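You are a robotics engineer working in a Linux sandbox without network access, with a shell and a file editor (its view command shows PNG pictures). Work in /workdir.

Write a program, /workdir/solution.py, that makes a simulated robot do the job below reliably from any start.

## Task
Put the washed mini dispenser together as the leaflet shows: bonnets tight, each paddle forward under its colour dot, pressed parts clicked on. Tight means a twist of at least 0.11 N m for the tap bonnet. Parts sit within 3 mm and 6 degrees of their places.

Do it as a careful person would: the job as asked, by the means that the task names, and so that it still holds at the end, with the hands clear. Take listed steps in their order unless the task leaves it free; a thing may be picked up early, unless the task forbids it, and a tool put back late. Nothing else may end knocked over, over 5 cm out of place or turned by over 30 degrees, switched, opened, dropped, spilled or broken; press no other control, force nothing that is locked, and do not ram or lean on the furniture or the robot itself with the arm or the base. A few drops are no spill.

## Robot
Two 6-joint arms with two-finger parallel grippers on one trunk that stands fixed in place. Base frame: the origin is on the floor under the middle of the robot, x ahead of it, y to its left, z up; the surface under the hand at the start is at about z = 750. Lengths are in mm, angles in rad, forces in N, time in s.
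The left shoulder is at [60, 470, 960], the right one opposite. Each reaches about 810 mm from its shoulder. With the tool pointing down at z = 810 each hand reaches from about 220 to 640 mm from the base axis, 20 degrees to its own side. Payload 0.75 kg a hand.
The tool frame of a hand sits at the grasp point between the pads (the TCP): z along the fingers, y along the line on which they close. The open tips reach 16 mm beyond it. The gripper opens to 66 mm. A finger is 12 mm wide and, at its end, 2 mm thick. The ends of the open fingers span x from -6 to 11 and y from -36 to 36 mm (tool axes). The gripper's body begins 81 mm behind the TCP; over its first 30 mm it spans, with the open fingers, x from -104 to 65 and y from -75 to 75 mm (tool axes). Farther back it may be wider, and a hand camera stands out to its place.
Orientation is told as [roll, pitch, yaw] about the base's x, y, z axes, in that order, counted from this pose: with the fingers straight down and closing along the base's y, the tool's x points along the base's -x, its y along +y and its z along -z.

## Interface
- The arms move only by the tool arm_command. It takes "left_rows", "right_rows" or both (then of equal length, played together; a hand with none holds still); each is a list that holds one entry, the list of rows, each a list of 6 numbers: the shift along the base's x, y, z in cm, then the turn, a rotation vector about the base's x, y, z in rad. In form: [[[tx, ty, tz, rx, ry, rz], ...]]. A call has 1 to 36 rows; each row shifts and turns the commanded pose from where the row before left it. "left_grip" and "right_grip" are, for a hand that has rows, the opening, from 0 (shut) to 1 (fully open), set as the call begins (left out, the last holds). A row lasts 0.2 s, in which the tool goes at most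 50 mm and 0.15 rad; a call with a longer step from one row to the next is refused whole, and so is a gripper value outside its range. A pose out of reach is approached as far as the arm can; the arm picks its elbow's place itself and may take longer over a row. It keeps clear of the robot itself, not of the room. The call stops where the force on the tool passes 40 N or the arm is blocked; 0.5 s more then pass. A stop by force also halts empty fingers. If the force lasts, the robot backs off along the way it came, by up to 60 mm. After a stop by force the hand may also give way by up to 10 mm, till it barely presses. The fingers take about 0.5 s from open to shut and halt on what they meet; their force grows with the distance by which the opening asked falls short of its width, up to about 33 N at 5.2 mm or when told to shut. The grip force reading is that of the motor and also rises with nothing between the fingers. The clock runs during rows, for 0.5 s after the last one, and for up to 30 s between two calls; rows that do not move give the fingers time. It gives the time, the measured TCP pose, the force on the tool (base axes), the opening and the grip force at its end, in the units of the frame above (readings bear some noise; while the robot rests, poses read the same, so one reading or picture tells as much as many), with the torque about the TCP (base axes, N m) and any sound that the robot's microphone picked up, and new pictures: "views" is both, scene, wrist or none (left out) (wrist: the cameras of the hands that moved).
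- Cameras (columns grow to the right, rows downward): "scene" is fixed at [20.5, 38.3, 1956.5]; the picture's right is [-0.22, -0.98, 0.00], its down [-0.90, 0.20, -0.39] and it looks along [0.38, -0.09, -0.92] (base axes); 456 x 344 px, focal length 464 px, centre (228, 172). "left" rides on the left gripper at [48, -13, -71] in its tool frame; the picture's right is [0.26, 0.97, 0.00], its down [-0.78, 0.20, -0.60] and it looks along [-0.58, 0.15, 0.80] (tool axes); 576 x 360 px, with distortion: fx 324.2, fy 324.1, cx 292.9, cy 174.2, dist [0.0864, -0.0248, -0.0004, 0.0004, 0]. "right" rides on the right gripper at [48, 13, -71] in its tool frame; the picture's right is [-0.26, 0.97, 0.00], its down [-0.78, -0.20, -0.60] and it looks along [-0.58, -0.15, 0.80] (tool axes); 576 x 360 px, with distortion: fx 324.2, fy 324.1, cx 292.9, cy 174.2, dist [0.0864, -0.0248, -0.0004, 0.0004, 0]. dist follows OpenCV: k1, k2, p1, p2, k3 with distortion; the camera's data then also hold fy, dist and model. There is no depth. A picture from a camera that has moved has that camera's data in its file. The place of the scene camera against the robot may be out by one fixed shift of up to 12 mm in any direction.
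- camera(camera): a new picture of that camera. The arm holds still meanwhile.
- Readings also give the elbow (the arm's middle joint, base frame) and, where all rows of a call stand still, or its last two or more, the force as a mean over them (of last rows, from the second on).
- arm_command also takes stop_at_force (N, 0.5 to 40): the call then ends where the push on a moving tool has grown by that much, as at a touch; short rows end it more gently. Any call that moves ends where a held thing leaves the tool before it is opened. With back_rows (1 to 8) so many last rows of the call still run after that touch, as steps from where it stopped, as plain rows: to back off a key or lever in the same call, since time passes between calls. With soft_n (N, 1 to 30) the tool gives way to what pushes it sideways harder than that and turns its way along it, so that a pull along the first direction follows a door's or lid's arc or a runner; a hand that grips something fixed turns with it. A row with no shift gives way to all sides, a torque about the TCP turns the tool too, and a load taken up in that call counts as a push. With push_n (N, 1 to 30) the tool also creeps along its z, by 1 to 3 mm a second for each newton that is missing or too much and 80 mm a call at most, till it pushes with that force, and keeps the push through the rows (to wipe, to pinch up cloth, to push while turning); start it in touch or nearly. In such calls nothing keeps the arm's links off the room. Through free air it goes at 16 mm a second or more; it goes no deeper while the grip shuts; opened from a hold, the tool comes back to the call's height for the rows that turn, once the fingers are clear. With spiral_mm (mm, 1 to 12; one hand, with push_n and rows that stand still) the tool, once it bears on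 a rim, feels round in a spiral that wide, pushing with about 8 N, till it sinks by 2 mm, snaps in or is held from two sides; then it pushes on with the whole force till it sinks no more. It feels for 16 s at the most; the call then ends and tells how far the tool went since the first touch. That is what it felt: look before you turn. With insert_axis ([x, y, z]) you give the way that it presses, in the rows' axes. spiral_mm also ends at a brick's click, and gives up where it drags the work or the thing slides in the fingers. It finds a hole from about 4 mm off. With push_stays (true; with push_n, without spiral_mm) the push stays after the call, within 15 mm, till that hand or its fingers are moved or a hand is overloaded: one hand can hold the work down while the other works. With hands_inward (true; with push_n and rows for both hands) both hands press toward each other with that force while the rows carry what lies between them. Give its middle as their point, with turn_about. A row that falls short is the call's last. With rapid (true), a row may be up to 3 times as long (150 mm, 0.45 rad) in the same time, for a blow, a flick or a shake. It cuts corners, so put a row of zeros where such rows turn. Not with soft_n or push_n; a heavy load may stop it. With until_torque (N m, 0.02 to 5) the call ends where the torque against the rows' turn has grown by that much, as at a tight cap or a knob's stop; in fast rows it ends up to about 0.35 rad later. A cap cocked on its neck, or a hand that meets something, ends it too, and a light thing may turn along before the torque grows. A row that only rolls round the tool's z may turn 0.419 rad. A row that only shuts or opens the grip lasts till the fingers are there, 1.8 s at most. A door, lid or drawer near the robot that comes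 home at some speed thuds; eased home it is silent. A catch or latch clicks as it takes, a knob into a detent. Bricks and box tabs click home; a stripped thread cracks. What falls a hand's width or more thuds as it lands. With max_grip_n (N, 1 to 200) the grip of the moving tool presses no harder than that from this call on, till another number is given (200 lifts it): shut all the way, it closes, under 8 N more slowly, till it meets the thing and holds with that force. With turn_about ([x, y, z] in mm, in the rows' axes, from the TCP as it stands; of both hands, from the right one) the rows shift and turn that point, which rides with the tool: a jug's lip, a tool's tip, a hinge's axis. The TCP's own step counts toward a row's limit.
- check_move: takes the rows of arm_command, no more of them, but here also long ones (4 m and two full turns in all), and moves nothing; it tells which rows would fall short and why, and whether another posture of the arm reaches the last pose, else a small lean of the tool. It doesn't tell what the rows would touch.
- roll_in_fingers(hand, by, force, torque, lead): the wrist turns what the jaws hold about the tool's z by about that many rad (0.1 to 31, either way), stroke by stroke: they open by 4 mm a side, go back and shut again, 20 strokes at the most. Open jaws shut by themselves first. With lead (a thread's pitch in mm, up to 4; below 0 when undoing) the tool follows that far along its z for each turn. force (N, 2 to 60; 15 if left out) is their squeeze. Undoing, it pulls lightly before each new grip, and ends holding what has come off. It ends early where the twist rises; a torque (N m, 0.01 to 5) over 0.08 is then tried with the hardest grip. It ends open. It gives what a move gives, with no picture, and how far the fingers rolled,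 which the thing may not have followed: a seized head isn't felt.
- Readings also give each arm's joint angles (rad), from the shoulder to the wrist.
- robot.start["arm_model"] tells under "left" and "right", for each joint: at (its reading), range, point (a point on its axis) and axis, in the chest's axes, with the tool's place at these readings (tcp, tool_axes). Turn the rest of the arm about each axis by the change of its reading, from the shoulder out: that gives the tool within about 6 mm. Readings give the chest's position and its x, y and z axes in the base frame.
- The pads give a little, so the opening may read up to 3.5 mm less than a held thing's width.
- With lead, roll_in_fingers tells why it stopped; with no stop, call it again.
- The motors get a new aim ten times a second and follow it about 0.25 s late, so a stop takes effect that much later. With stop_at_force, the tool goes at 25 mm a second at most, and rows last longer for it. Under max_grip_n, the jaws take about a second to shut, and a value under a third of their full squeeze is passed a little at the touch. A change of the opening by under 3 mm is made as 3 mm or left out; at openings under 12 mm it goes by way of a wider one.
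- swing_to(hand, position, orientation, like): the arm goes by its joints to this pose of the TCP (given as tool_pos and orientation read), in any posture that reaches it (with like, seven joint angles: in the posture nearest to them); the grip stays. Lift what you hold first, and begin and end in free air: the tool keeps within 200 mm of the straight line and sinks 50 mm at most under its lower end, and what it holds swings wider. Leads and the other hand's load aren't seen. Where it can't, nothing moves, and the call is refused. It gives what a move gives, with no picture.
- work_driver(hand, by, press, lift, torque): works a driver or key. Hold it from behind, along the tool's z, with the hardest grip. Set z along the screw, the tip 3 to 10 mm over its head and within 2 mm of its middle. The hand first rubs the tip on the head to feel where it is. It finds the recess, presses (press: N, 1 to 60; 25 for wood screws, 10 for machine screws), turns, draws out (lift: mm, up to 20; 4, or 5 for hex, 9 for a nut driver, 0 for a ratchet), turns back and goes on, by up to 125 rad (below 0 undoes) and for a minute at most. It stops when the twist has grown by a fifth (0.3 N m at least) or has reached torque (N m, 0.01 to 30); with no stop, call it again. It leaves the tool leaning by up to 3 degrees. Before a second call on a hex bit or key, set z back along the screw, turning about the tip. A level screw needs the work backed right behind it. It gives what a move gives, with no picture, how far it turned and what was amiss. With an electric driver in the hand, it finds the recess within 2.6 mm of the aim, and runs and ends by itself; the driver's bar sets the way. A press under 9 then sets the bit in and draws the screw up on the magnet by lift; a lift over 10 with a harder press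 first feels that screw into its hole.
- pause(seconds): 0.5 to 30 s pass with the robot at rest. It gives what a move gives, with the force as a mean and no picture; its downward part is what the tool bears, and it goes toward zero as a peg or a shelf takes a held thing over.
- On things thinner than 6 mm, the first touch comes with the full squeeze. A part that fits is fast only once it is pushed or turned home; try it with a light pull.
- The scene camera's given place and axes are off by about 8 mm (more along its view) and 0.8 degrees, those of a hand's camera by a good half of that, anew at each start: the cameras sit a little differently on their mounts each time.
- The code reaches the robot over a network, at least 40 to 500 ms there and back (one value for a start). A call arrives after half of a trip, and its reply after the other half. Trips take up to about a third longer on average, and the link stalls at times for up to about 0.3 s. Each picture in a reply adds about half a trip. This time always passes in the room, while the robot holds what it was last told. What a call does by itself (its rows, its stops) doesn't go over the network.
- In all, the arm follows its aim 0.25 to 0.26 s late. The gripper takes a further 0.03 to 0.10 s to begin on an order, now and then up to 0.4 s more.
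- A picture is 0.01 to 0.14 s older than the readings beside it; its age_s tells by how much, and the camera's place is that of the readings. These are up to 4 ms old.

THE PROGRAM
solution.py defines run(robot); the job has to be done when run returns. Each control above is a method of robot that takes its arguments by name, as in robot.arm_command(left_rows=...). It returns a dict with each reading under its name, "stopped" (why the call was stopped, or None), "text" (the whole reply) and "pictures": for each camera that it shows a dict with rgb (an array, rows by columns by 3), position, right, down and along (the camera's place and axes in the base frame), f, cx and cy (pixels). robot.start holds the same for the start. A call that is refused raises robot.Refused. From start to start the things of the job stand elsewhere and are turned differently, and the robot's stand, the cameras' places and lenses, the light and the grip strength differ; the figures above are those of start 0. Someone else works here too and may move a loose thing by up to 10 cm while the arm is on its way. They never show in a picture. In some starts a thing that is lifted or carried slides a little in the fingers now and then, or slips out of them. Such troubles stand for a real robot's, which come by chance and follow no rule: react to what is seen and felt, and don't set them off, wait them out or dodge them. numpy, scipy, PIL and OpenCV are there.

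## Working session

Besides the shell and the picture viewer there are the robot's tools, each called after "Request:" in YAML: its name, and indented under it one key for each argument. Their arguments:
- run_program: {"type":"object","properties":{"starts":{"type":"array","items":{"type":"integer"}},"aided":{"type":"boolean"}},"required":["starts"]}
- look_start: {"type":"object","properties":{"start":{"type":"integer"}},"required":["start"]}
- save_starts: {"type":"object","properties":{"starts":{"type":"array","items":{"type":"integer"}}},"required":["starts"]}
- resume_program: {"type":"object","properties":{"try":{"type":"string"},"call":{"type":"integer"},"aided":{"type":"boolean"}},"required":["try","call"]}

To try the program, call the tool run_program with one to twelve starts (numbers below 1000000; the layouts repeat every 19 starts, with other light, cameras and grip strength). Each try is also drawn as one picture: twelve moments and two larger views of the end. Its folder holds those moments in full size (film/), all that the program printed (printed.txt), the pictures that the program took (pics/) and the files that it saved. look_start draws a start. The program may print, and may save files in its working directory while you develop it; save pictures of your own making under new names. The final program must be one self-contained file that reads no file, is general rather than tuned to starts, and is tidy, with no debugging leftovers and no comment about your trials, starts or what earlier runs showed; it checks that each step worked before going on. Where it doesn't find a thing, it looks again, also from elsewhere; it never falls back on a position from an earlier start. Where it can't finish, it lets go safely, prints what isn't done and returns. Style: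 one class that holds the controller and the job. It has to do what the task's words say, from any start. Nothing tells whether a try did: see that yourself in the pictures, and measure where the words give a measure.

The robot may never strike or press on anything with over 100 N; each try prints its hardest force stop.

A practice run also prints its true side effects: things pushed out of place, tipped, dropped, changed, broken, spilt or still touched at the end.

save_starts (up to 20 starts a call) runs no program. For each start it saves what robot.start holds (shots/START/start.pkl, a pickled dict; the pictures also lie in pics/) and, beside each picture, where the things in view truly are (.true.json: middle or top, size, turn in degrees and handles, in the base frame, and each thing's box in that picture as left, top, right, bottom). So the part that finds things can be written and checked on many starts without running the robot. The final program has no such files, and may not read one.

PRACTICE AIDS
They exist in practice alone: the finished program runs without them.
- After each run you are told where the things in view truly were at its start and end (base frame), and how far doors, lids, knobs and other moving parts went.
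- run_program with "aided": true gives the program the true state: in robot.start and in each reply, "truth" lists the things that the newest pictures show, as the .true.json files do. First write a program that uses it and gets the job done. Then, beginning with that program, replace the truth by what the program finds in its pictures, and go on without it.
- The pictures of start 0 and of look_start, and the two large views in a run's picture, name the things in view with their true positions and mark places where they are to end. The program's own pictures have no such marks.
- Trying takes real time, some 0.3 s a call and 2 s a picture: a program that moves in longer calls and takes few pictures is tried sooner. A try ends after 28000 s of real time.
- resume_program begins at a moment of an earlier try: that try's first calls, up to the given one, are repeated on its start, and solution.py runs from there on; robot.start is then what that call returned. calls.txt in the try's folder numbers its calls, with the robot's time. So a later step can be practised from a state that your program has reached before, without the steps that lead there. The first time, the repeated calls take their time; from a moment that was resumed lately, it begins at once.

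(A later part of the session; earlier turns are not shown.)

```bash
cd /workdir && cat src/c_vis.py src/d_est.py
```

```text
# ---------------------------------------------------------------- pictures

CONTRAST = np.array([[0.33, 0.33, 0.33], [1.0, -1.0, 0.0], [-0.4, -0.4, 0.8]], np.float32)


def prepare(picture):
    """A picture with what the matching needs: smooth colours, their tint and grain, and how they change at two scales."""
    rgb = picture["rgb"].astype(np.float32)
    view = Record(rgb=rgb, smooth=cv2.GaussianBlur(rgb, (0, 0), 0.6), dist=np.array(picture["dist"], float),
                  focal=np.array([picture["f"], picture["fy"]]), centre=np.array([picture["cx"], picture["cy"]]),
                  free=np.zeros(rgb.shape[:2], np.uint8), changes={})
    view.free[3:-3, 3:-3] = 1
    logs = np.log(view.smooth + 10)
    view.tint = logs[..., [0, 2]] - logs[..., [1]]
    view.grain = cv2.GaussianBlur(np.abs(logs - cv2.GaussianBlur(logs, (0, 0), 2.0)).mean(2), (0, 0), 1.5)
    for blur in (1.2, 2.5):
        colours = cv2.GaussianBlur(np.log(rgb + 15), (0, 0), blur) @ CONTRAST.T
        dy, dx = np.gradient(colours * 2.5 * blur, axis=(0, 1))
        view.changes[blur] = np.dstack([(dx * dx - dy * dy).sum(2), 2 * (dx * dy).sum(2)])
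    return view


def project(view, points):
    """Pixels of points given in the camera's frame."""
    flat = points[..., :2] / np.maximum(points[..., 2:], 1.0)
    r2 = np.minimum((flat ** 2).sum(-1, keepdims=True), 2.0)
    return flat * (1 + view.dist[0] * r2 + view.dist[1] * r2 * r2) * view.focal + view.centre


def sight(view, pixel):
    """The direction, in the camera's frame, that a pixel sees."""
    flat = (np.asarray(pixel, float) - view.centre) / view.focal
    for _ in range(5):
        flat = flat + (pixel - project(view, np.r_[flat, 1.0])) / view.focal
    return unit(np.r_[flat, 1.0])


def lookup(image, pixels):
    column = np.clip(pixels[..., 0] + 0.5, 0, image.shape[1] - 1).astype(int)
    return image[np.clip(pixels[..., 1] + 0.5, 0, image.shape[0] - 1).astype(int), column]


def hidden(points, faces, slack=1.2):
    """Which points lie behind one of the triangles; all in the camera's frame."""
    if not len(points):
        return np.zeros(0, bool)
    faces = faces[(np.linalg.det(faces) < -1e-3) & (faces[:, :, 2].max(1) > 1)]
    flat, corners = points[:, :2] / points[:, 2:], faces[:, :, :2] / np.maximum(faces[:, :, 2:], 1e-3)
    faces = faces[((corners.max(1) > flat.min(0)) & (corners.min(1) < flat.max(0))).all(1)]
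    shares = inv(faces.swapaxes(1, 2)).astype(np.float32) @ points.T.astype(np.float32)
    return ((shares.min(1) > -1e-5) & (shares.sum(1) > 1 + slack / norm(points, axis=1))).any(0)


def outline(view, shape, pose, blockers=(), count=300, spacing=3.0, masked=True):
    """Points on the edges of a model that should show, and their directions; pose and result in the camera's frame."""
    start, end, before, after = shape.edges.swapaxes(0, 1)
    toward = inv(pose)[:3, 3] - start
    first, second = (toward * before).sum(1) > 0, (toward * after).sum(1) > 0
    convex = (np.cross(before, after) * (end - start)).sum(1) > 0
    shown = np.where(first == second, first & shape.sharp, convex)
    start, end = carried(pose, start[shown]), carried(pose, end[shown])
    ahead = (start[:, 2] > 20) & (end[:, 2] > 20)
    start, end = start[ahead], end[ahead]
    length = np.r_[0, np.cumsum(np.minimum(norm(project(view, end) - project(view, start), axis=1), 300))]
    spacing = max(spacing, length[-1] / count / 2)
    where = np.interp(np.arange(spacing / 2, length[-1], spacing), length, np.arange(len(length)))
    index = where.astype(int)
    points = start[index] + (where - index)[:, None] * (end - start)[index]
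    keep = lookup(view.free, project(view, points)) >= masked
    keep[keep] = ~hidden(points[keep], np.concatenate([carried(pose, shape.faces), *blockers]))
    return points[keep], unit(end - start)[index][keep]


def across(view, points, directions):
    """Pixels of edge points, and the directions across the edge there."""
    pixels = project(view, points)
    along = unit(project(view, points + 0.1 * directions) - pixels)
    return pixels, along[:, ::-1] * [-1, 1]


def edginess(view, pixels, normals, blur):
    """From 0 to 1, how clearly the picture has an edge of that direction at those pixels."""
    doubled = np.c_[normals[:, 0] ** 2 - normals[:, 1] ** 2, 2 * normals[:, 0] * normals[:, 1]].astype(np.float32)
    change = lookup(view.changes[blur], pixels)
    size = np.sqrt(np.hypot(change[..., 0], change[..., 1])) + 1e-6
    agreement = np.maximum((change * doubled).sum(-1) / size ** 2, 0)
    return np.where(lookup(view.free, pixels) > 0, agreement ** 2 * size / (size + 0.12), 0.12)


def edges_across(view, pixels, normals, reach):
    """For every half pixel along each normal: where exactly an edge lies there, and its contrast, which is 0 for none."""
    steps = np.arange(-reach - 1, reach + 1.01, 0.5)
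    sideways = normals[:, None, None, ::-1] * [-1, 1] * np.array([-1.0, 0.0, 1.0])[:, None]
    line = pixels[:, None] + steps[:, None] * normals[:, None]
    grid = (line[:, :, None] + sideways).reshape(len(pixels), -1, 2).astype(np.float32)
    colours = cv2.remap(view.smooth, grid, None, cv2.INTER_CUBIC).reshape(len(pixels), -1, 3, 3).mean(2)
    contrast = norm((colours[:, 2:] - colours[:, :-2]) @ CONTRAST.T, axis=2) / (colours.mean((1, 2)) + 15)[:, None]
    low, middle, high = contrast[:, :-2], contrast[:, 1:-1], contrast[:, 2:]
    peak = (middle >= low) & (middle >= high) & (lookup(view.free, line[:, 2:-2]) > 0)
    fine = 0.25 * (low - high) / np.minimum(low - 2 * middle + high, -1e-9)
    return steps[2:-2] + np.clip(fine, -0.5, 0.5), middle * peak


def pixel_slopes(view, points, pose):
    """How the pixels of a model's points move with a step of its pose."""
    by_point = np.stack([(project(view, points + 0.01 * axis) - project(view, points)) / 0.01 for axis in np.eye(3)], -1)
    return np.concatenate([by_point, np.cross((points - pose[:3, 3])[:, None], by_point)], -1)


def refine(view, shape, guess, doubt, blockers, step, reach, rivals=0):
    """Draws a model's outline onto the edges within reach of it; see match.

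    Rivals start some pixels off, in case it lies on the wrong one of two close edges.
    """
    pose, prior = nudged(guess, step), inv(doubt)
    points, directions = outline(view, shape, pose, blockers)
    if len(points) < 12:
        return None
    pixels, normals = across(view, points, directions)
    gaps, contrasts = edges_across(view, pixels, normals, reach + 6 * bool(rivals))
    rows = np.einsum("ni,nij->nj", normals, pixel_slopes(view, points, pose))
    scatter = np.linalg.cholesky(inv(prior / 3 + rows.T @ rows / len(rows) / 1.2 ** 2))
    tries = step + np.r_[np.zeros((1, 6)), np.random.default_rng(0).normal(size=(rivals, 6))] @ scatter.T
    targets, each = gaps + (rows @ step)[:, None], np.arange(len(rows))
    for _ in range(4 if rivals else 1):
        off = (targets - (tries @ rows.T)[..., None]) / (0.7 * reach)
        nearest = (np.log(contrasts + 1e-30) - off ** 2).argmax(2)
        target, contrast = targets[each, nearest], contrasts[each, nearest]
        trust = contrast ** 2 / (contrast ** 2 + 0.04 ** 2) * min(1.0, 60 / len(points)) / 0.6 ** 2
        for _ in range(4):
            weighted = rows.T * (trust / (1 + ((target - tries @ rows.T) / (0.3 * reach)) ** 2))[:, None]
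            covers = inv(prior + weighted @ rows)
            tries = (covers @ (weighted @ target[..., None]))[..., 0]
    share = np.mean((np.abs(target - tries @ rows.T) < 1.0) & (contrast > 0.02), axis=1)
    surprise = np.sqrt((tries @ prior * tries).sum(1))
    merit = share - 0.008 * surprise ** 2
    best = merit.argmax()
    return Record(step=tries[best], cover=covers[best], count=len(rows), share=share[best], surprise=surprise[best], merit=merit[best])


def match(view, shape, guess, doubt, blockers=()):
    """Fits a model to the picture, from a guess of its pose in the camera's frame and that guess's covariance.

    Gives the step from the guess, its covariance, and the share of the outline that the picture bears out.
    """
    step, random, root = np.zeros(6), np.random.default_rng(0), np.linalg.cholesky(doubt)
    points, directions = outline(view, shape, guess, blockers, count=150)
    if len(points) < 12:
        return None
    pixels, normals = across(view, points, directions)
    moves = pixel_slopes(view, points, guess) @ root
    spread, tries = np.sqrt(np.median((moves ** 2).sum((1, 2)))), np.zeros((1, 6))
    for width in (w for w in (1.3, 0.5, 0.25, 0.12, 0.06) if w * spread > 0.7):
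        tries = np.vstack([tries, tries[random.integers(len(tries), size=1500)] + width * random.normal(size=(1500, 6))])
        places = pixels + (tries @ moves.reshape(-1, 6).T).reshape(len(tries), -1, 2)
        merit = edginess(view, places, normals, 2.5 if width * spread > 3 else 1.2).mean(1)
        tries = tries[np.argsort(0.004 * (tries ** 2).sum(1) - merit)[:12]]
        step = root @ tries[0]
    fits = [Record(step=step)]
    for reach, rivals in ((4.0, 0), (3.0, 0), (2.0, 0), (1.5, 0), (2.0, 80), (2.0, 0), (1.5, 0)):
        if rivals and not 0.4 < fits[-1].share < 0.9:
            break
        fits.append(refine(view, shape, guess, doubt, blockers, fits[-1].step, reach, rivals))
        if fits[-1] is None:
            return None
    return fits[-1] if fits[-1].merit > fits[4].merit + 0.02 else fits[4]


# ---------------------------------------------------------------- the controller and the job

ARM_DOUBT = np.r_[np.array([1.2, 0.7, 0.5, 2.5, 1.8, 2.2]) * DEG, 7, 7, 3]
WOBBLE = np.r_[[0.5] * 3, [0.12 * DEG] * 3]  # what the arm's error model leaves over; it changes with the posture
MOUNT_DOUBT = np.r_[[4.0] * 3, [0.5 * DEG] * 3]


def doubts(xy, z, tilt, yaw):
    return np.array([xy, xy, z, tilt * DEG, tilt * DEG, yaw * DEG])


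class Assembler:
    def __init__(self, robot):
        self.robot, self.reply, self.fast = robot, robot.start, False
        self.state, self.cover, self.things = np.zeros(0), np.zeros((0, 0)), []
        self.left, self.right = self.add_arm("left"), self.add_arm("right")
        self.dispenser = self.add_thing("dispenser", dispenser_model())
        self.surroundings = self.add_thing("surroundings", surroundings_model())
        names = [*KINDS, "plunger", "spring", "bonnet"]
        self.parts = [self.add_thing(name, KINDS[name].shape, KINDS[name]) for name in sorted(names, key=names.index)]
        self.spare = self.add_unknowns(doubts(0.1, 0.1, 0.05, 0.05))

    # ------------------------------------------------------------ the filter

    def add_unknowns(self, doubt):
        index = len(self.state) + np.arange(len(doubt))
        self.state, self.cover = np.pad(self.state, (0, len(doubt))), np.pad(self.cover, (0, len(doubt)))
        self.cover[index, index] = np.square(doubt)
        return index

    def add_arm(self, name):
        arm = Record(number=name, name=name, parent=None, anchor=None, index=self.add_unknowns(np.r_[ARM_DOUBT, 3, 3, 3, WOBBLE[3:]]),
                     joints=self.read_joints(name), width=self.reply[name + "_gripper_width"])
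        self.state[arm.index[8]] = -4.0  # the arms hang a little lower than they read
        arm.white = np.zeros(2)
        self.restart(arm, 1.0)
        picture = self.reply["pictures"][name]
        axes = Rotation.from_matrix(np.array([picture["right"], picture["down"], picture["along"]]).T).as_rotvec()
        arm.camera = Record(parent=arm, index=self.add_unknowns(MOUNT_DOUBT),
                            anchor=inv(forward(arm.joints)[0]) @ frame(picture["position"] - SHOULDER[name], axes))
        return arm

    def add_thing(self, name, shape, kind=None):
        thing = Record(number=len(self.things), name=name, shape=shape, kind=kind, parent=None, anchor=None, hint=None,
                       index=self.add_unknowns(np.ones(6)))
        self.things.append(thing)
        return thing

    def other(self, arm):
        return self.left if arm is self.right else self.right

    def read_joints(self, name):
        """The six angles that move; those of the left arm are read as in a mirror."""
        return np.delete(self.reply[name + "_joint angles"], 2) * ([-1, 1, 1, -1, 1, -1] if name == "left" else 1)

    def put(self, thing, pose, doubt, parent=None):
        """Starts a thing's estimate anew, at a pose in its parent's frame."""
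        thing.anchor, thing.parent = pose, parent
        self.state[thing.index] = self.cover[thing.index] = self.cover[:, thing.index] = 0
        self.loosen(thing, doubt)

    def loosen(self, thing, doubt):
        """Adds to the doubt of a thing's pose: one figure for each axis, or rows of steps that it may have taken."""
        steps = np.diag(doubt) if np.ndim(doubt) == 1 else doubt
        self.cover[np.ix_(thing.index, thing.index)] += steps.T @ steps

    def note_joints(self, arm, joints):
        """Takes a new reading; the farther the arm went, the less is known of its wobble."""
        went, index = norm(joints - arm.joints), arm.index[9:]
        kept = np.exp(-went / 0.5 - min(went / 0.02, 0.15))
        self.state[index] *= kept
        self.cover[index] *= kept
        self.cover[:, index] *= kept
        self.cover[index, index] += (1 - kept ** 2) * WOBBLE ** 2
        arm.joints = joints

    def where(self, thing, state=None):
        """The true pose of an arm's tool, a camera or a thing."""
        own = (self.state if state is None else state)[thing.index]
        if thing.anchor is None:
            return nudged(forward(thing.joints + own[:6])[0], own[9:] + np.r_[SHOULDER[thing.name] + own[6:9], 0, 0, 0])
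        pose = nudged(thing.anchor, own)
        return pose if thing.parent is None else self.where(thing.parent, state) @ pose

    def seen_from(self, camera, thing):
        """A thing's pose in a camera's frame, and how that changes with the filter's state."""
        index, links = set(), [camera, thing]
        for link in links:
            index.update(link.index)
            links += [link.parent] if link.parent else []
        index = sorted(index)

        def relative(values):
            state = self.state.copy()
            state[index] = values
            return inv(self.where(camera, state)) @ self.where(thing, state)

        pose, jacobian = relative(self.state[index]), np.zeros((6, len(self.state)))
        jacobian[:, index] = slopes(lambda values: step_to(pose, relative(values)), self.state[index])
        return pose, jacobian

    def learn(self, view, thing, fitter):
        """Lets the fitter correct a thing's expected pose in a picture, and spreads that over the filter's state."""
        guess, jacobian = self.seen_from(view.arm.camera, thing)
        doubt = jacobian @ self.cover @ jacobian.T + np.diag(doubts(0.03, 0.03, 0.02, 0.02) ** 2)
        fit = fitter(guess, doubt)
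        if fit:
            gain = self.cover @ jacobian.T @ inv(doubt)
            change = gain @ fit.step
            self.state += change
            self.state += gain @ step_to(inv(self.where(view.arm.camera)) @ self.where(thing), nudged(guess, fit.step))
            self.cover += np.diag((0.03 * change) ** 2) - gain @ (doubt - fit.cover) @ gain.T
            self.cover = (self.cover + self.cover.T) / 2
        return fit

    def observe(self, view, thing, least=0.55):
        """The match of a thing where it is expected, or None; with it, its estimate and the arm's get better."""
        def fitter(guess, doubt):
            fit = self.last_fit = match(view, thing.shape, guess, doubt, self.blockers(view, thing))
            if fit and fit.share > least and fit.surprise < 6 and self.grain_fits(view, thing, nudged(guess, fit.step)):
                return fit
        return self.learn(view, thing, fitter)

    @staticmethod
    def grain_fits(view, thing, pose):
        """Tells the coils of a spring from smooth things with a like outline."""
        return not thing.kind or lookup(view.grain, project(view, carried(pose, thing.kind.probes))).mean() > 0.6 * thing.kind.grain

    def track(self, view, thing, doubt, least=0.55):
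        """Whether a thing shows that may have moved by up to about that much."""
        before, best = (self.state, self.cover), (0.0, self.state, self.cover)
        for rank, share in enumerate((0.06, 0.3, 1.0)):
            self.state, self.cover = (values.copy() for values in before)
            self.loosen(thing, share * doubt)
            fit = self.observe(view, thing, least)
            merit = fit.merit - 0.55 * rank / np.sqrt(fit.count) if fit else 0
            if merit > best[0]:
                best = merit, self.state, self.cover
            if best[0] > 0.8:
                break
        merit, self.state, self.cover = best
        return merit > 0

    def blockers(self, view, but):
        if but.parent is view.arm:
            return []
        into = inv(self.where(view.arm.camera))
        return [carried(into @ self.where(thing), thing.shape.faces) for thing in self.things
                if thing not in (but, self.surroundings) and thing.anchor is not None]

    # ------------------------------------------------------------ looking

    def take_view(self, arm):
        view = prepare(self.reply["pictures"][arm.name])
        view.arm = arm
        return view

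    def snap(self, arm, grip=None):
        self.send(arm, np.zeros((1, 6)), grip, views="wrist")
        view = self.take_view(arm)
        self.mask_fingers(view)
        return view

    def mask_fingers(self, view):
        into = inv(self.where(view.arm.camera)) @ self.where(view.arm)
        for side in (1, -1):
            corners = carried(into, finger(view.arm.width, side, 0.8).faces).reshape(-1, 3)
            cv2.fillConvexPoly(view.free, cv2.convexHull(project(view, corners[corners[:, 2] > 3]).astype(np.int32)), 0)

    def calibrate_camera(self, view):
        """The fingers in a picture tell how the camera sits on the hand."""
        fingers = Record(kind=None, parent=view.arm, anchor=np.eye(4), index=self.spare, shape=finger_edges(view.arm.width))
        return self.observe(view, fingers)
```

```bash
cd /workdir && cat src/e_mov.py src/f_fnd.py
```

```text
    # ------------------------------------------------------------ moving

    def joints_for(self, arm, poses):
        """The joint readings at which the tool truly has this pose, or these."""
        own = self.state[arm.index]
        return inverse(frame(-SHOULDER[arm.name] - own[6:9] - own[9:12]) @ poses) - own[:6]

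    def send(self, arm, steps, grip=None, **options):
        """One call of the arm, with its readings taken in."""
        options[arm.name + "_rows"] = [(np.array(steps) * [0.1, 0.1, 0.1, 1, 1, 1]).tolist()]
        if grip is not None:
            options[arm.name + "_grip"] = grip / 66
        self.reply = self.robot.arm_command(**options)
        self.note_joints(arm, self.read_joints(arm.name))
        arm.width = self.reply[arm.name + "_gripper_width"]
        self.fast = self.fast or any(sound in self.reply.get("heard", "") for sound in ("snap", "click"))
        if self.reply["stopped"]:
            self.restart(arm, 2.5)
        return not self.reply["stopped"]

    @staticmethod
    def restart(arm, doubt):
        """The command is now about where the arm is."""
        arm.aim, arm.trend, arm.aim_cover = command(arm.joints), np.zeros(6), np.diag((doubt * AIM_DOUBT) ** 2)

    @staticmethod
    def adapt(arm, trend):
        """Joints that have just slid freely, each its way, tell where the commanded pose truly is."""
        def aim(change):
            return inverse(frame(change[:3]) @ forward(arm.aim)[0] @ frame(turn=change[3:]))

        rows, slid = slopes(aim, np.zeros(6)), trend != 0
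        cover = arm.aim_cover + np.diag((0.06 * AIM_DOUBT) ** 2)
        gain = cover @ rows[slid].T @ inv(rows[slid] @ cover @ rows[slid].T + np.diag(SLIP[slid] ** 2))
        arm.aim = aim(gain @ np.clip(command(arm.joints, trend) - arm.aim, -0.06, 0.06)[slid])
        arm.aim_cover = cover - gain @ rows[slid] @ cover

    def drive(self, arm, aims, pace=32.0, rest=2, wait=0, **options):
        """Commands the joints through these rows of angles, easing into the last. False if it was stopped."""
        steps = [np.zeros(6)] * wait
        for first, last in zip([arm.aim, *aims], aims):
            poses = forward(np.linspace(first, last, 9))[0]
            span = 8 * max(norm(step_to(a, b).reshape(2, 3), axis=1) @ [1, 60] for a, b in zip(poses, poses[1:]))
            count = int(max(span / pace, norm(last - first) / 0.13)) + 1
            shares = np.linspace(0, 1, count + 1)
            if last is aims[-1] and span > 6:
                shares = np.r_[shares[:-1], 1 - np.array([0.4, 0.12, 0]) / count]
            poses = forward(first + shares[:, None] * (last - first))[0]
            steps += [step_to(a, b) for a, b in zip(poses, poses[1:])]
        steps, arm.aim = steps + [np.zeros(6)] * rest, aims[-1]
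        return all(self.send(arm, steps[at:at + 36], **options) for at in range(0, len(steps), 36))

    def follow(self, arm, path, force=None, **options):
        """Goes through rows of joint angles, each joint commanded ahead by its friction. False if it was stopped.

        A force tells that the fingertips are in touch, and how they are to push on the way.
        """
        aims, before, went = [], arm.joints, np.zeros(6)
        for joints in path:
            trend = np.where(np.abs(joints - before) > 0.4 * SLIP, np.sign(joints - before), 0)
            push = 0 if force is None else self.leverage(arm, joints, PINCH).T @ force / STIFFNESS
            if (trend != arm.trend)[1:3].any():
                aims.append(command(before, 0.7 * trend) + push)
            aims.append(command(joints, trend) + push)
            went = np.where(trend == arm.trend, went, 0) + np.abs(joints - before)
            before, arm.trend = joints, trend
        arrived = self.drive(arm, aims, **options)
        if arrived and force is None:
            self.adapt(arm, arm.trend * (went > 3 * SLIP))
        return arrived

    def relax(self, arm):
        """Takes the push off the tool, and leaves it where it is."""
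        arm.trend = np.zeros(6)
        return self.drive(arm, [command(arm.joints)], pace=8.0, rest=1)

    def leverage(self, arm, joints, point):
        """How a point of the tool shifts with each joint."""
        return slopes(lambda q: carried(forward(q)[0], point), joints + self.state[arm.index[:6]])

    def above(self, arm, tool, point, height):
        """The joint angles from which steering a point of the tool down that far gives this pose."""
        return self.lifted(arm, self.joints_for(arm, tool), point, height)

    def lifted(self, arm, joints, point, height):
        """These joint angles, with a point of the tool taken straight up by the shoulder and the wrist."""
        joints, count = joints.copy(), int(height / 12) + 1
        for _ in range(count):
            joints[FINE] += np.linalg.solve(self.leverage(arm, joints, point)[:, FINE], height / count * UP)
        return joints

    def steer(self, arm, point, place, force=None, **options):
        """Aims a point of the tool at a place near by and no higher; in touch, to push with that force there.

        It turns few joints, as each of them sticks and slips by about a millimetre.
        """
        lever, error = self.leverage(arm, arm.joints, point), place - carried(self.where(arm), point)
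        for used in ([1, 3, 4], FINE):
            change = np.zeros(6)
            change[used] = np.linalg.solve(lever[:, used], error)
            if change[1] < 1e-3:
                change[1], change[used[1:]] = 0, np.linalg.solve(lever[:2, used[1:]], error[:2])
            if abs(change[3]) < 0.009:
                break
        change = np.clip(change, -0.12, 0.12) * (np.abs(change) > [1e-3, 0, 0, 2.6e-3, 2.6e-3, 0])
        before, trend = arm.joints, np.sign(change)
        trend[1] = 1 if change[1] or force is not None else 0.4
        change[3:5] = trend[3:5] * np.maximum(np.abs(change[3:5]) - 1.7e-3, 2.6e-3)
        aim = command(before + change, trend) + (0 if force is None else lever.T @ force / STIFFNESS)
        ready = arm.aim.copy()
        ready[1] = min(aim[1], command(before, 0.6)[1])
        aims, arm.trend = [ready, aim] if ready[1] > arm.aim[1] + 0.004 else [aim], trend
        arrived = self.drive(arm, aims, **{"pace": 3.0, **options})
        if arrived and force is None:
            self.adapt(arm, np.sign(arm.joints - before) * (np.abs(arm.joints - before) > 2.5e-3))
        return arrived

    def settle(self, arm, point, place, within=0.65, tries=5):
        """Steers through free air till the point is over the place; gives how far to the side it still is."""
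        for attempt in range(tries + 1):
            error = place - carried(self.where(arm), point)
            if (norm(error[:2]) < within and error[2] > -1.5) or attempt == tries or norm(error) > 50:
                return norm(error[:2])
            self.steer(arm, point, place)

    def grip(self, arm, width, **options):
        return self.send(arm, np.zeros((1, 6)), grip=width, **options)

    # ------------------------------------------------------------ planning

    def obstacles(self, arm, but=()):
        """All that the arm has to keep off, as a tree of points."""
        points = [carried(self.where(thing), thing.shape.points) for thing in self.things
                  if thing.anchor is not None and thing.parent is not arm and thing not in but]
        if self.other(arm) not in but:
            points.append(carried(self.where(self.other(arm)), PALM_POINTS))
        return cKDTree(np.vstack(points), balanced_tree=False)

    def clearances(self, arm, joints, tree, width, load=None):
        """For each row of joint angles, the room to spare round the arm and its load; negative where out of reach."""
        own = self.state[arm.index]
        base = SHOULDER[arm.name] + own[6:9]
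        tools, elbows = forward(joints + own[:6])
        body = hand_points(width)
        points = np.vstack([body, carried(arm.camera.anchor, CAMERA_POINTS)])
        gaps = np.interp(points[:, 2], [-80, -10], [4.0, 1.5])
        if load is not None:
            points, gaps = np.vstack([points, load]), np.r_[gaps, np.zeros(len(load))]
        points = carried(tools, points) + base
        wrists = tools[:, :3, 3] - HAND * tools[:, :3, 2]
        forearms = np.linspace(elbows, wrists, 8).swapaxes(0, 1) + base
        trunk = points[..., 0] + np.maximum(points[..., 2] - 800, 0) - np.where(np.arange(len(gaps)) < len(body), 218, 170)
        room = np.min([tree.query(points, distance_upper_bound=25)[0], points[..., 2] - TABLE, trunk], axis=0) - gaps
        room = np.minimum(room.min(1), tree.query(forearms, distance_upper_bound=70)[0].min(1) - 50)
        return np.where(((joints > JOINT_LOW) & (joints < JOINT_HIGH)).all(1), np.minimum(room, 20), -99)

    def load_of(self, arm):
        held = [thing for thing in self.things if thing.parent is arm]
        if held:
            points = held[0].shape.points
            return carried(inv(self.where(arm)) @ self.where(held[0]), points[::len(points) // 500 + 1])

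    def route(self, arm, goal):
        """A short and clear way by the joints to these joint angles, and the least room at its corners; or None."""
        tree, load, ends = self.obstacles(arm), self.load_of(arm), np.array([arm.joints, goal])

        def lengths(a, b):
            return norm((a[:, None] - b) * [550, 550, 350, 120, 200, 60], axis=2)

        def room(joints):
            return self.clearances(arm, np.clip(joints, JOINT_LOW + 1e-3, JOINT_HIGH - 1e-3), tree, arm.width, load)

        def lack(joints):
            """By how much the room falls short of a margin, which is less near the ends; infinite where it won't do."""
            there, need = room(joints), np.minimum((spare - 1 + 0.1 * lengths(joints, ends)).min(1), 15)
            return np.where(there >= np.minimum(need - 3, 0.3 * need), np.maximum(need - there, 0), np.inf)

        spare, corners = room(ends), []
        for joints in ends:
            tool = forward(joints)[0]
            radial = spun(heading(tool[:3, 3]))[:3, :3]
            corners += [inverse(frame(radial @ shift) @ tool) for shift in product((30, -15, -55, -130), (0, 90, -90), (15, 50, 115, 210, 320))]
            corners += [self.lifted(arm, joints, PINCH, height) for height in (20, 45, 90, 140)]
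        corners = np.clip(corners, JOINT_LOW + 0.03, JOINT_HIGH - 0.03)
        nodes = np.vstack([ends, corners[(lack(corners) < 7) & (np.abs(corners[:, 3]) < 1.3)]])
        length = lengths(nodes, nodes)
        cost, tested = 1.15 * length + 60, np.zeros(length.shape, bool)
        for _ in range(500):
            way, toward = [0], dijkstra(cost, indices=1, return_predecessors=True)[1]
            if toward[0] < 0:
                break
            while way[-1] != 1:
                way.append(toward[way[-1]])
            legs = [leg for leg in zip(way, way[1:]) if not tested[leg]]
            if not legs:
                self.log('route', _, len(way), round(sum(cost[leg] - length[leg] for leg in zip(way, way[1:]))), spare)
                return list(nodes[way[1:]]), min([20, *room(nodes[way])[1:-1]])
            a, b = min(legs, key=lambda leg: length[leg])
            steps = np.linspace(nodes[a], nodes[b], int(length[a, b] / 18) + 3)
            short = lack(steps)
            cost[a, b] = cost[b, a] = length[a, b] + 30 + 25 * short.max()
            tested[a, b] = tested[b, a] = True
            if short.max() > 5:  # other legs that pass near the same place are likely no better
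                apart = lengths(nodes, steps[short == short.max()])
                detour = (apart[:, None] + apart).min(2) - length
                cost += ~tested * (detour * (detour + 2 * length) < 70 ** 2) * 60
        self.log('route NONE', _, spare)
        return None

    def travel(self, arm, goal, **options):
        way = self.route(arm, goal)
        return way is not None and self.follow(arm, way[0], pace=np.clip(2.2 * way[1], 12, 32), **options)

    def glide(self, arm, goal, **options):
        """Takes the tool to a pose along a straight line."""
        here = self.where(arm)
        step = step_to(here, goal)
        shares = np.linspace(0, 1, int(max(norm(step[:3]) / 20, norm(step[3:]) / 0.1)) + 2)
        path = self.joints_for(arm, np.array([nudged(here, share * step) for share in shares]))
        return self.follow(arm, np.clip(path[1:] - path[0] + arm.joints, JOINT_LOW - 0.1, JOINT_HIGH + 0.03), **options)

    def viewpoint(self, arm, target, distance, slope, azimuth, low=0.15):
        """The tool pose from which the camera sees the target between the open fingers, low by that share."""
        mount = inv(self.where(arm)) @ self.where(arm.camera)
        ray = mount[:3, :3] @ unit(np.array([0.05 if arm is self.left else -0.05, -low, 1.0]))
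        tool = tool_axes(azimuth, 0) @ spun(np.arctan2(ray[1], -ray[0]))
        tool = frame(turn=np.cross(UP, spun(azimuth)[:3, 0]) * (slope - np.arcsin(ray[2]))) @ tool
        tool[:3, 3] = target - tool[:3, :3] @ (mount[:3, 3] + distance * ray)
        return tool

    def look(self, arm, target, distance, slope, swing=0.0, low=0.15):
        """A picture of a place from about that far, that steep, and swung that far from the shoulder's side; or None."""
        azimuth, tree = heading(target - SHOULDER[arm.name]) + swing, self.obstacles(arm)
        changes = sorted(product((0, 25, 50, 90, 140), (0, -8, 8, -16, -26), (0, 15, -15, 35, -35)),
                         key=lambda c: c[0] / 3 + abs(c[1]) + abs(c[2]) / 2)
        poses = [self.viewpoint(arm, target, distance + more, slope + steeper * DEG, azimuth + aside * DEG, low)
                 for more, steeper, aside in changes]
        for joints in self.joints_for(arm, np.array(poses)):
            if self.clearances(arm, joints[None], tree, arm.width, self.load_of(arm))[0] > 12 and self.travel(arm, joints):
                return self.snap(arm)
        return None

    def park(self, arm):
        joints = self.joints_for(arm, frame((300, 450 * np.sign(SHOULDER[arm.name][1]), 1080)) @ tool_axes(0, 0.2))
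        return norm(joints - arm.joints) < 0.2 or self.travel(arm, joints)

    # ------------------------------------------------------------ finding things

    def on_level(self, view, pixel, height):
        """Where a pixel's line of sight meets a level."""
        camera = self.where(view.arm.camera)
        ray = camera[:3, :3] @ sight(view, pixel)
        return camera[:3, 3] + ray * (height - camera[2, 3]) / min(ray[2], -0.02)

    def spot_dispenser(self, view):
        """Looks for the red dot with the blue dot beside it, and for the rest of the dispenser round them."""
        dots, blobs = np.array(list(DOTS.values())), []
        for strength in (view.tint[..., 0], view.tint[..., 1] - view.tint[..., 0]):
            _, _, stats, centres = cv2.connectedComponentsWithStats(np.uint8(strength > 0.4) & view.free)
            blobs.append(centres[(stats[:, 4] > 25) & (stats[:, 4] < 1200)])
        for pixels in product(*blobs):
            red, blue = (self.on_level(view, pixel, TABLE + dots[0, 2]) for pixel in pixels)
            yaw = heading(red - blue) - np.pi / 2
            if abs(norm(red - blue) / norm(dots[0] - dots[1]) - 1) > 0.3 or abs(yaw) > 0.8:
                continue

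            def through_dots(guess, doubt):
                points = carried(guess, dots)
                rows = pixel_slopes(view, points, guess).reshape(4, 6)
                cover = inv(inv(doubt) + rows.T @ rows)
                return Record(step=cover @ rows.T @ (pixels - project(view, points)).ravel(), cover=cover)

            before = self.state.copy(), self.cover.copy()
            self.put(self.dispenser, frame((red + blue) / 2, yaw * UP) @ frame(-dots.mean(0)), doubts(60, 0.01, 0.01, 15))
            self.learn(view, self.dispenser, through_dots)
            if self.observe(view, self.dispenser, least=0.75):
                return True
            (self.state, self.cover), self.dispenser.anchor = before, None
        return False

    def find_dispenser(self, arm):
        for y, azimuth in ((-75, 0), (-75, -0.3), (-75, 0.3), (-220, 0), (40, 0)):
            pose = self.viewpoint(arm, np.array([200, y, 1150]), 0, 35 * DEG, azimuth, low=0.3)
            if self.travel(arm, self.joints_for(arm, pose)) and self.spot_dispenser(self.snap(arm)):
                return True
        return False

    def calibrate(self, arm, swings):
        """Pictures of the dispenser from several postures tell the arm's errors."""
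        seen = 0
        for spot, distance, slope, swing in swings:
            view = self.look(arm, carried(self.where(self.dispenser), spot), distance, slope * DEG, swing * DEG)
            if view is not None and self.observe(view, self.dispenser):
                bright = view.tint[view.smooth[..., 1] > np.median(view.smooth[..., 1])]
                seen += 1
                arm.white += (np.median(bright, axis=0) - arm.white) / seen
        return seen

    def likeness(self, view, part, pixels):
        """From 0 to 1, how well the picture has the part's colour at those pixels."""
        off = norm(lookup(view.tint, pixels) - view.arm.white - part.kind.tint, axis=-1)
        grainy = np.minimum(lookup(view.grain, pixels) / part.kind.grain, 1) * lookup(view.free, pixels)
        return grainy * np.exp(-0.5 * (off / (0.09 + 0.25 * norm(part.kind.tint))) ** 2)

    def sightings(self, view, part):
        """Free places on the table where the picture has the part's colour and outline, the likeliest first."""
        shape, camera, floor = part.shape, self.where(view.arm.camera), TRAY_FLOOR + part.kind.floor
        into, size = inv(camera), (shape.high - shape.low)[:2].min()
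        spacing = np.clip(size / 9, 2.0, 5.0)
        places = np.mgrid[-400:400:spacing, -400:400:spacing, 0:1].reshape(3, -1).T + [*camera[:2, 3], floor]
        seen = carried(into, places)
        places = places[(seen[:, 2] > 40) & (norm(seen, axis=1) < 270 + 4 * size)
                        & (lookup(view.free, project(view, seen)) > 0)]
        taken = np.vstack([carried(self.where(thing), thing.shape.points) for thing in self.things
                           if thing is not part and thing.anchor is not None and thing.parent is None])
        places = places[np.isinf(cKDTree(taken).query(places + 8 * UP, distance_upper_bound=9)[0])]
        found = []
        for yaw in np.arange(0, 360 / part.kind.turns, 9) if part.kind.turns else [0]:
            rest = spun(yaw * DEG)
            probes = carried(into, places[:, None] + carried(rest, part.kind.probes))
            colour = self.likeness(view, part, project(view, probes)).mean(1)
            spots, colour = places[colour > 0.4], colour[colour > 0.4]
            cells = np.unique(np.round(spots / 90), axis=0, return_inverse=True)[1].ravel()
            for group, fitting in ((spots[cells == cell], colour[cells == cell]) for cell in set(cells)):
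                middle = group.mean(0)
                points, directions = outline(view, shape, into @ frame(middle) @ rest, count=25, masked=False)
                pixels = project(view, points + ((group - middle) @ into[:3, :3].T)[:, None])
                merit = edginess(view, pixels, across(view, points, directions)[1], 2.5 if size > 22 else 1.2).mean(1)
                merit *= np.sqrt(fitting)
                found += [(merit[best], frame(group[best]) @ rest) for best in np.argsort(-merit)[:40]]
        chosen = []
        for merit, pose in sorted(found, key=lambda item: -item[0]):
            if merit > 0.15 and all(norm(pose[:3, 3] - other[:3, 3]) > 10 for other in chosen) and len(chosen) < 4:
                chosen.append(pose)
        return chosen

    def search(self, view, part):
        """Whether the part is anywhere in the picture; if so, its estimate starts anew there."""
        doubt = doubts(4, 1.5, 2, 7 if part.kind.turns else 0.1)
        best, into = (0.7 if part.name == "spring" else 0.8, None), inv(self.where(view.arm.camera))
        for pose in self.sightings(view, part):
            axes = np.kron(np.eye(2), into[:3, :3])
            fit = match(view, part.shape, into @ pose, axes @ np.diag(doubt ** 2) @ axes.T, self.blockers(view, part))
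            whole = len(outline(view, part.shape, into @ pose, masked=False)[0])
            self.last_fit = fit
            if fit and fit.count > 0.7 * whole:
                seen = nudged(into @ pose, fit.step)
                colour = self.likeness(view, part, project(view, carried(seen, part.kind.probes))).mean()
                best = max(best, (fit.share - max(0.65 - colour, 0), inv(into) @ seen), key=lambda found: found[0])
        if best[1] is None:
            return False
        self.put(part, frame((*best[1][:2, 3], TRAY_FLOOR + part.kind.floor)) @ spun(heading(best[1][:2, 0])), doubt)
        if not self.observe(view, part):
            self.forget(part)
        return part.anchor is not None

    def survey(self, arm, spots, parts):
        """Looks at one spot after another till all these parts are found."""
        for spot in spots:
            if all(part.anchor is not None for part in parts):
                break
            view = self.look(arm, spot, 250, 62 * DEG)
            if view is not None:
                for part in self.review(view, self.loose()):
                    self.forget(part)
                for part in parts:
                    if part.anchor is None:
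                        self.search(view, part)
        return all(part.anchor is not None for part in parts)

    def shown(self, view, thing):
        """The share of a thing's outline that should show in a picture."""
        pose = inv(self.where(view.arm.camera)) @ self.where(thing)
        whole = outline(view, thing.shape, pose, masked=False)[0]
        return len(outline(view, thing.shape, pose, self.blockers(view, thing))[0]) / max(len(whole), 25)

    def review(self, view, things):
        """Corrects the estimates of those things that show well; gives the ones that aren't where they were."""
        return [thing for thing in things
                if thing.anchor is not None and self.shown(view, thing) > 0.6 and not self.observe(view, thing)]

    def loose(self):
        return [part for part in self.parts if part.parent is None]

    def forget(self, part):
        """The part isn't where it was thought to be; that place is the first to look at."""
        part.hint = np.r_[self.where(part)[:2, 3], TRAY_FLOOR]
        part.anchor, part.parent, part.shape = None, None, part.kind.shape

    def locate(self, part):
        """Looks for a part where it last was, then all over the trays and the table before the dispenser."""
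        first = self.left if part in self.parts[:4] else self.right
        spots = [(arm, carried(self.where(self.surroundings), spot)) for arm in (first, self.other(first)) for spot in SPOTS[arm.name]]
        if part.hint is not None:
            near = self.left if part.hint[1] > 130 else self.right
            spots = [(near, part.hint + [x, y, 0]) for x, y in ((0, 0), (-50, -60), (-50, 60), (60, 0))] + spots
        for arm, spot in spots:
            if part.anchor is None and self.park(self.other(arm)):
                self.survey(arm, [spot], [part])
        return self.park(self.left) and part.anchor is not None

    def check_dispenser(self, view, base=None, but=None):
        """Corrects the estimates of the dispenser, which may have been nudged, and of the parts on it.

        A base is a part that counts even where little of it shows.
        """
        self.track(view, self.dispenser, doubts(5, 0, 0, 1.5), least=0.7)
        for part in self.parts:
            if part is not but and part.parent not in (None, self.left, self.right) and (part is base or self.shown(view, part) > 0.6):
                self.observe(view, part)
```

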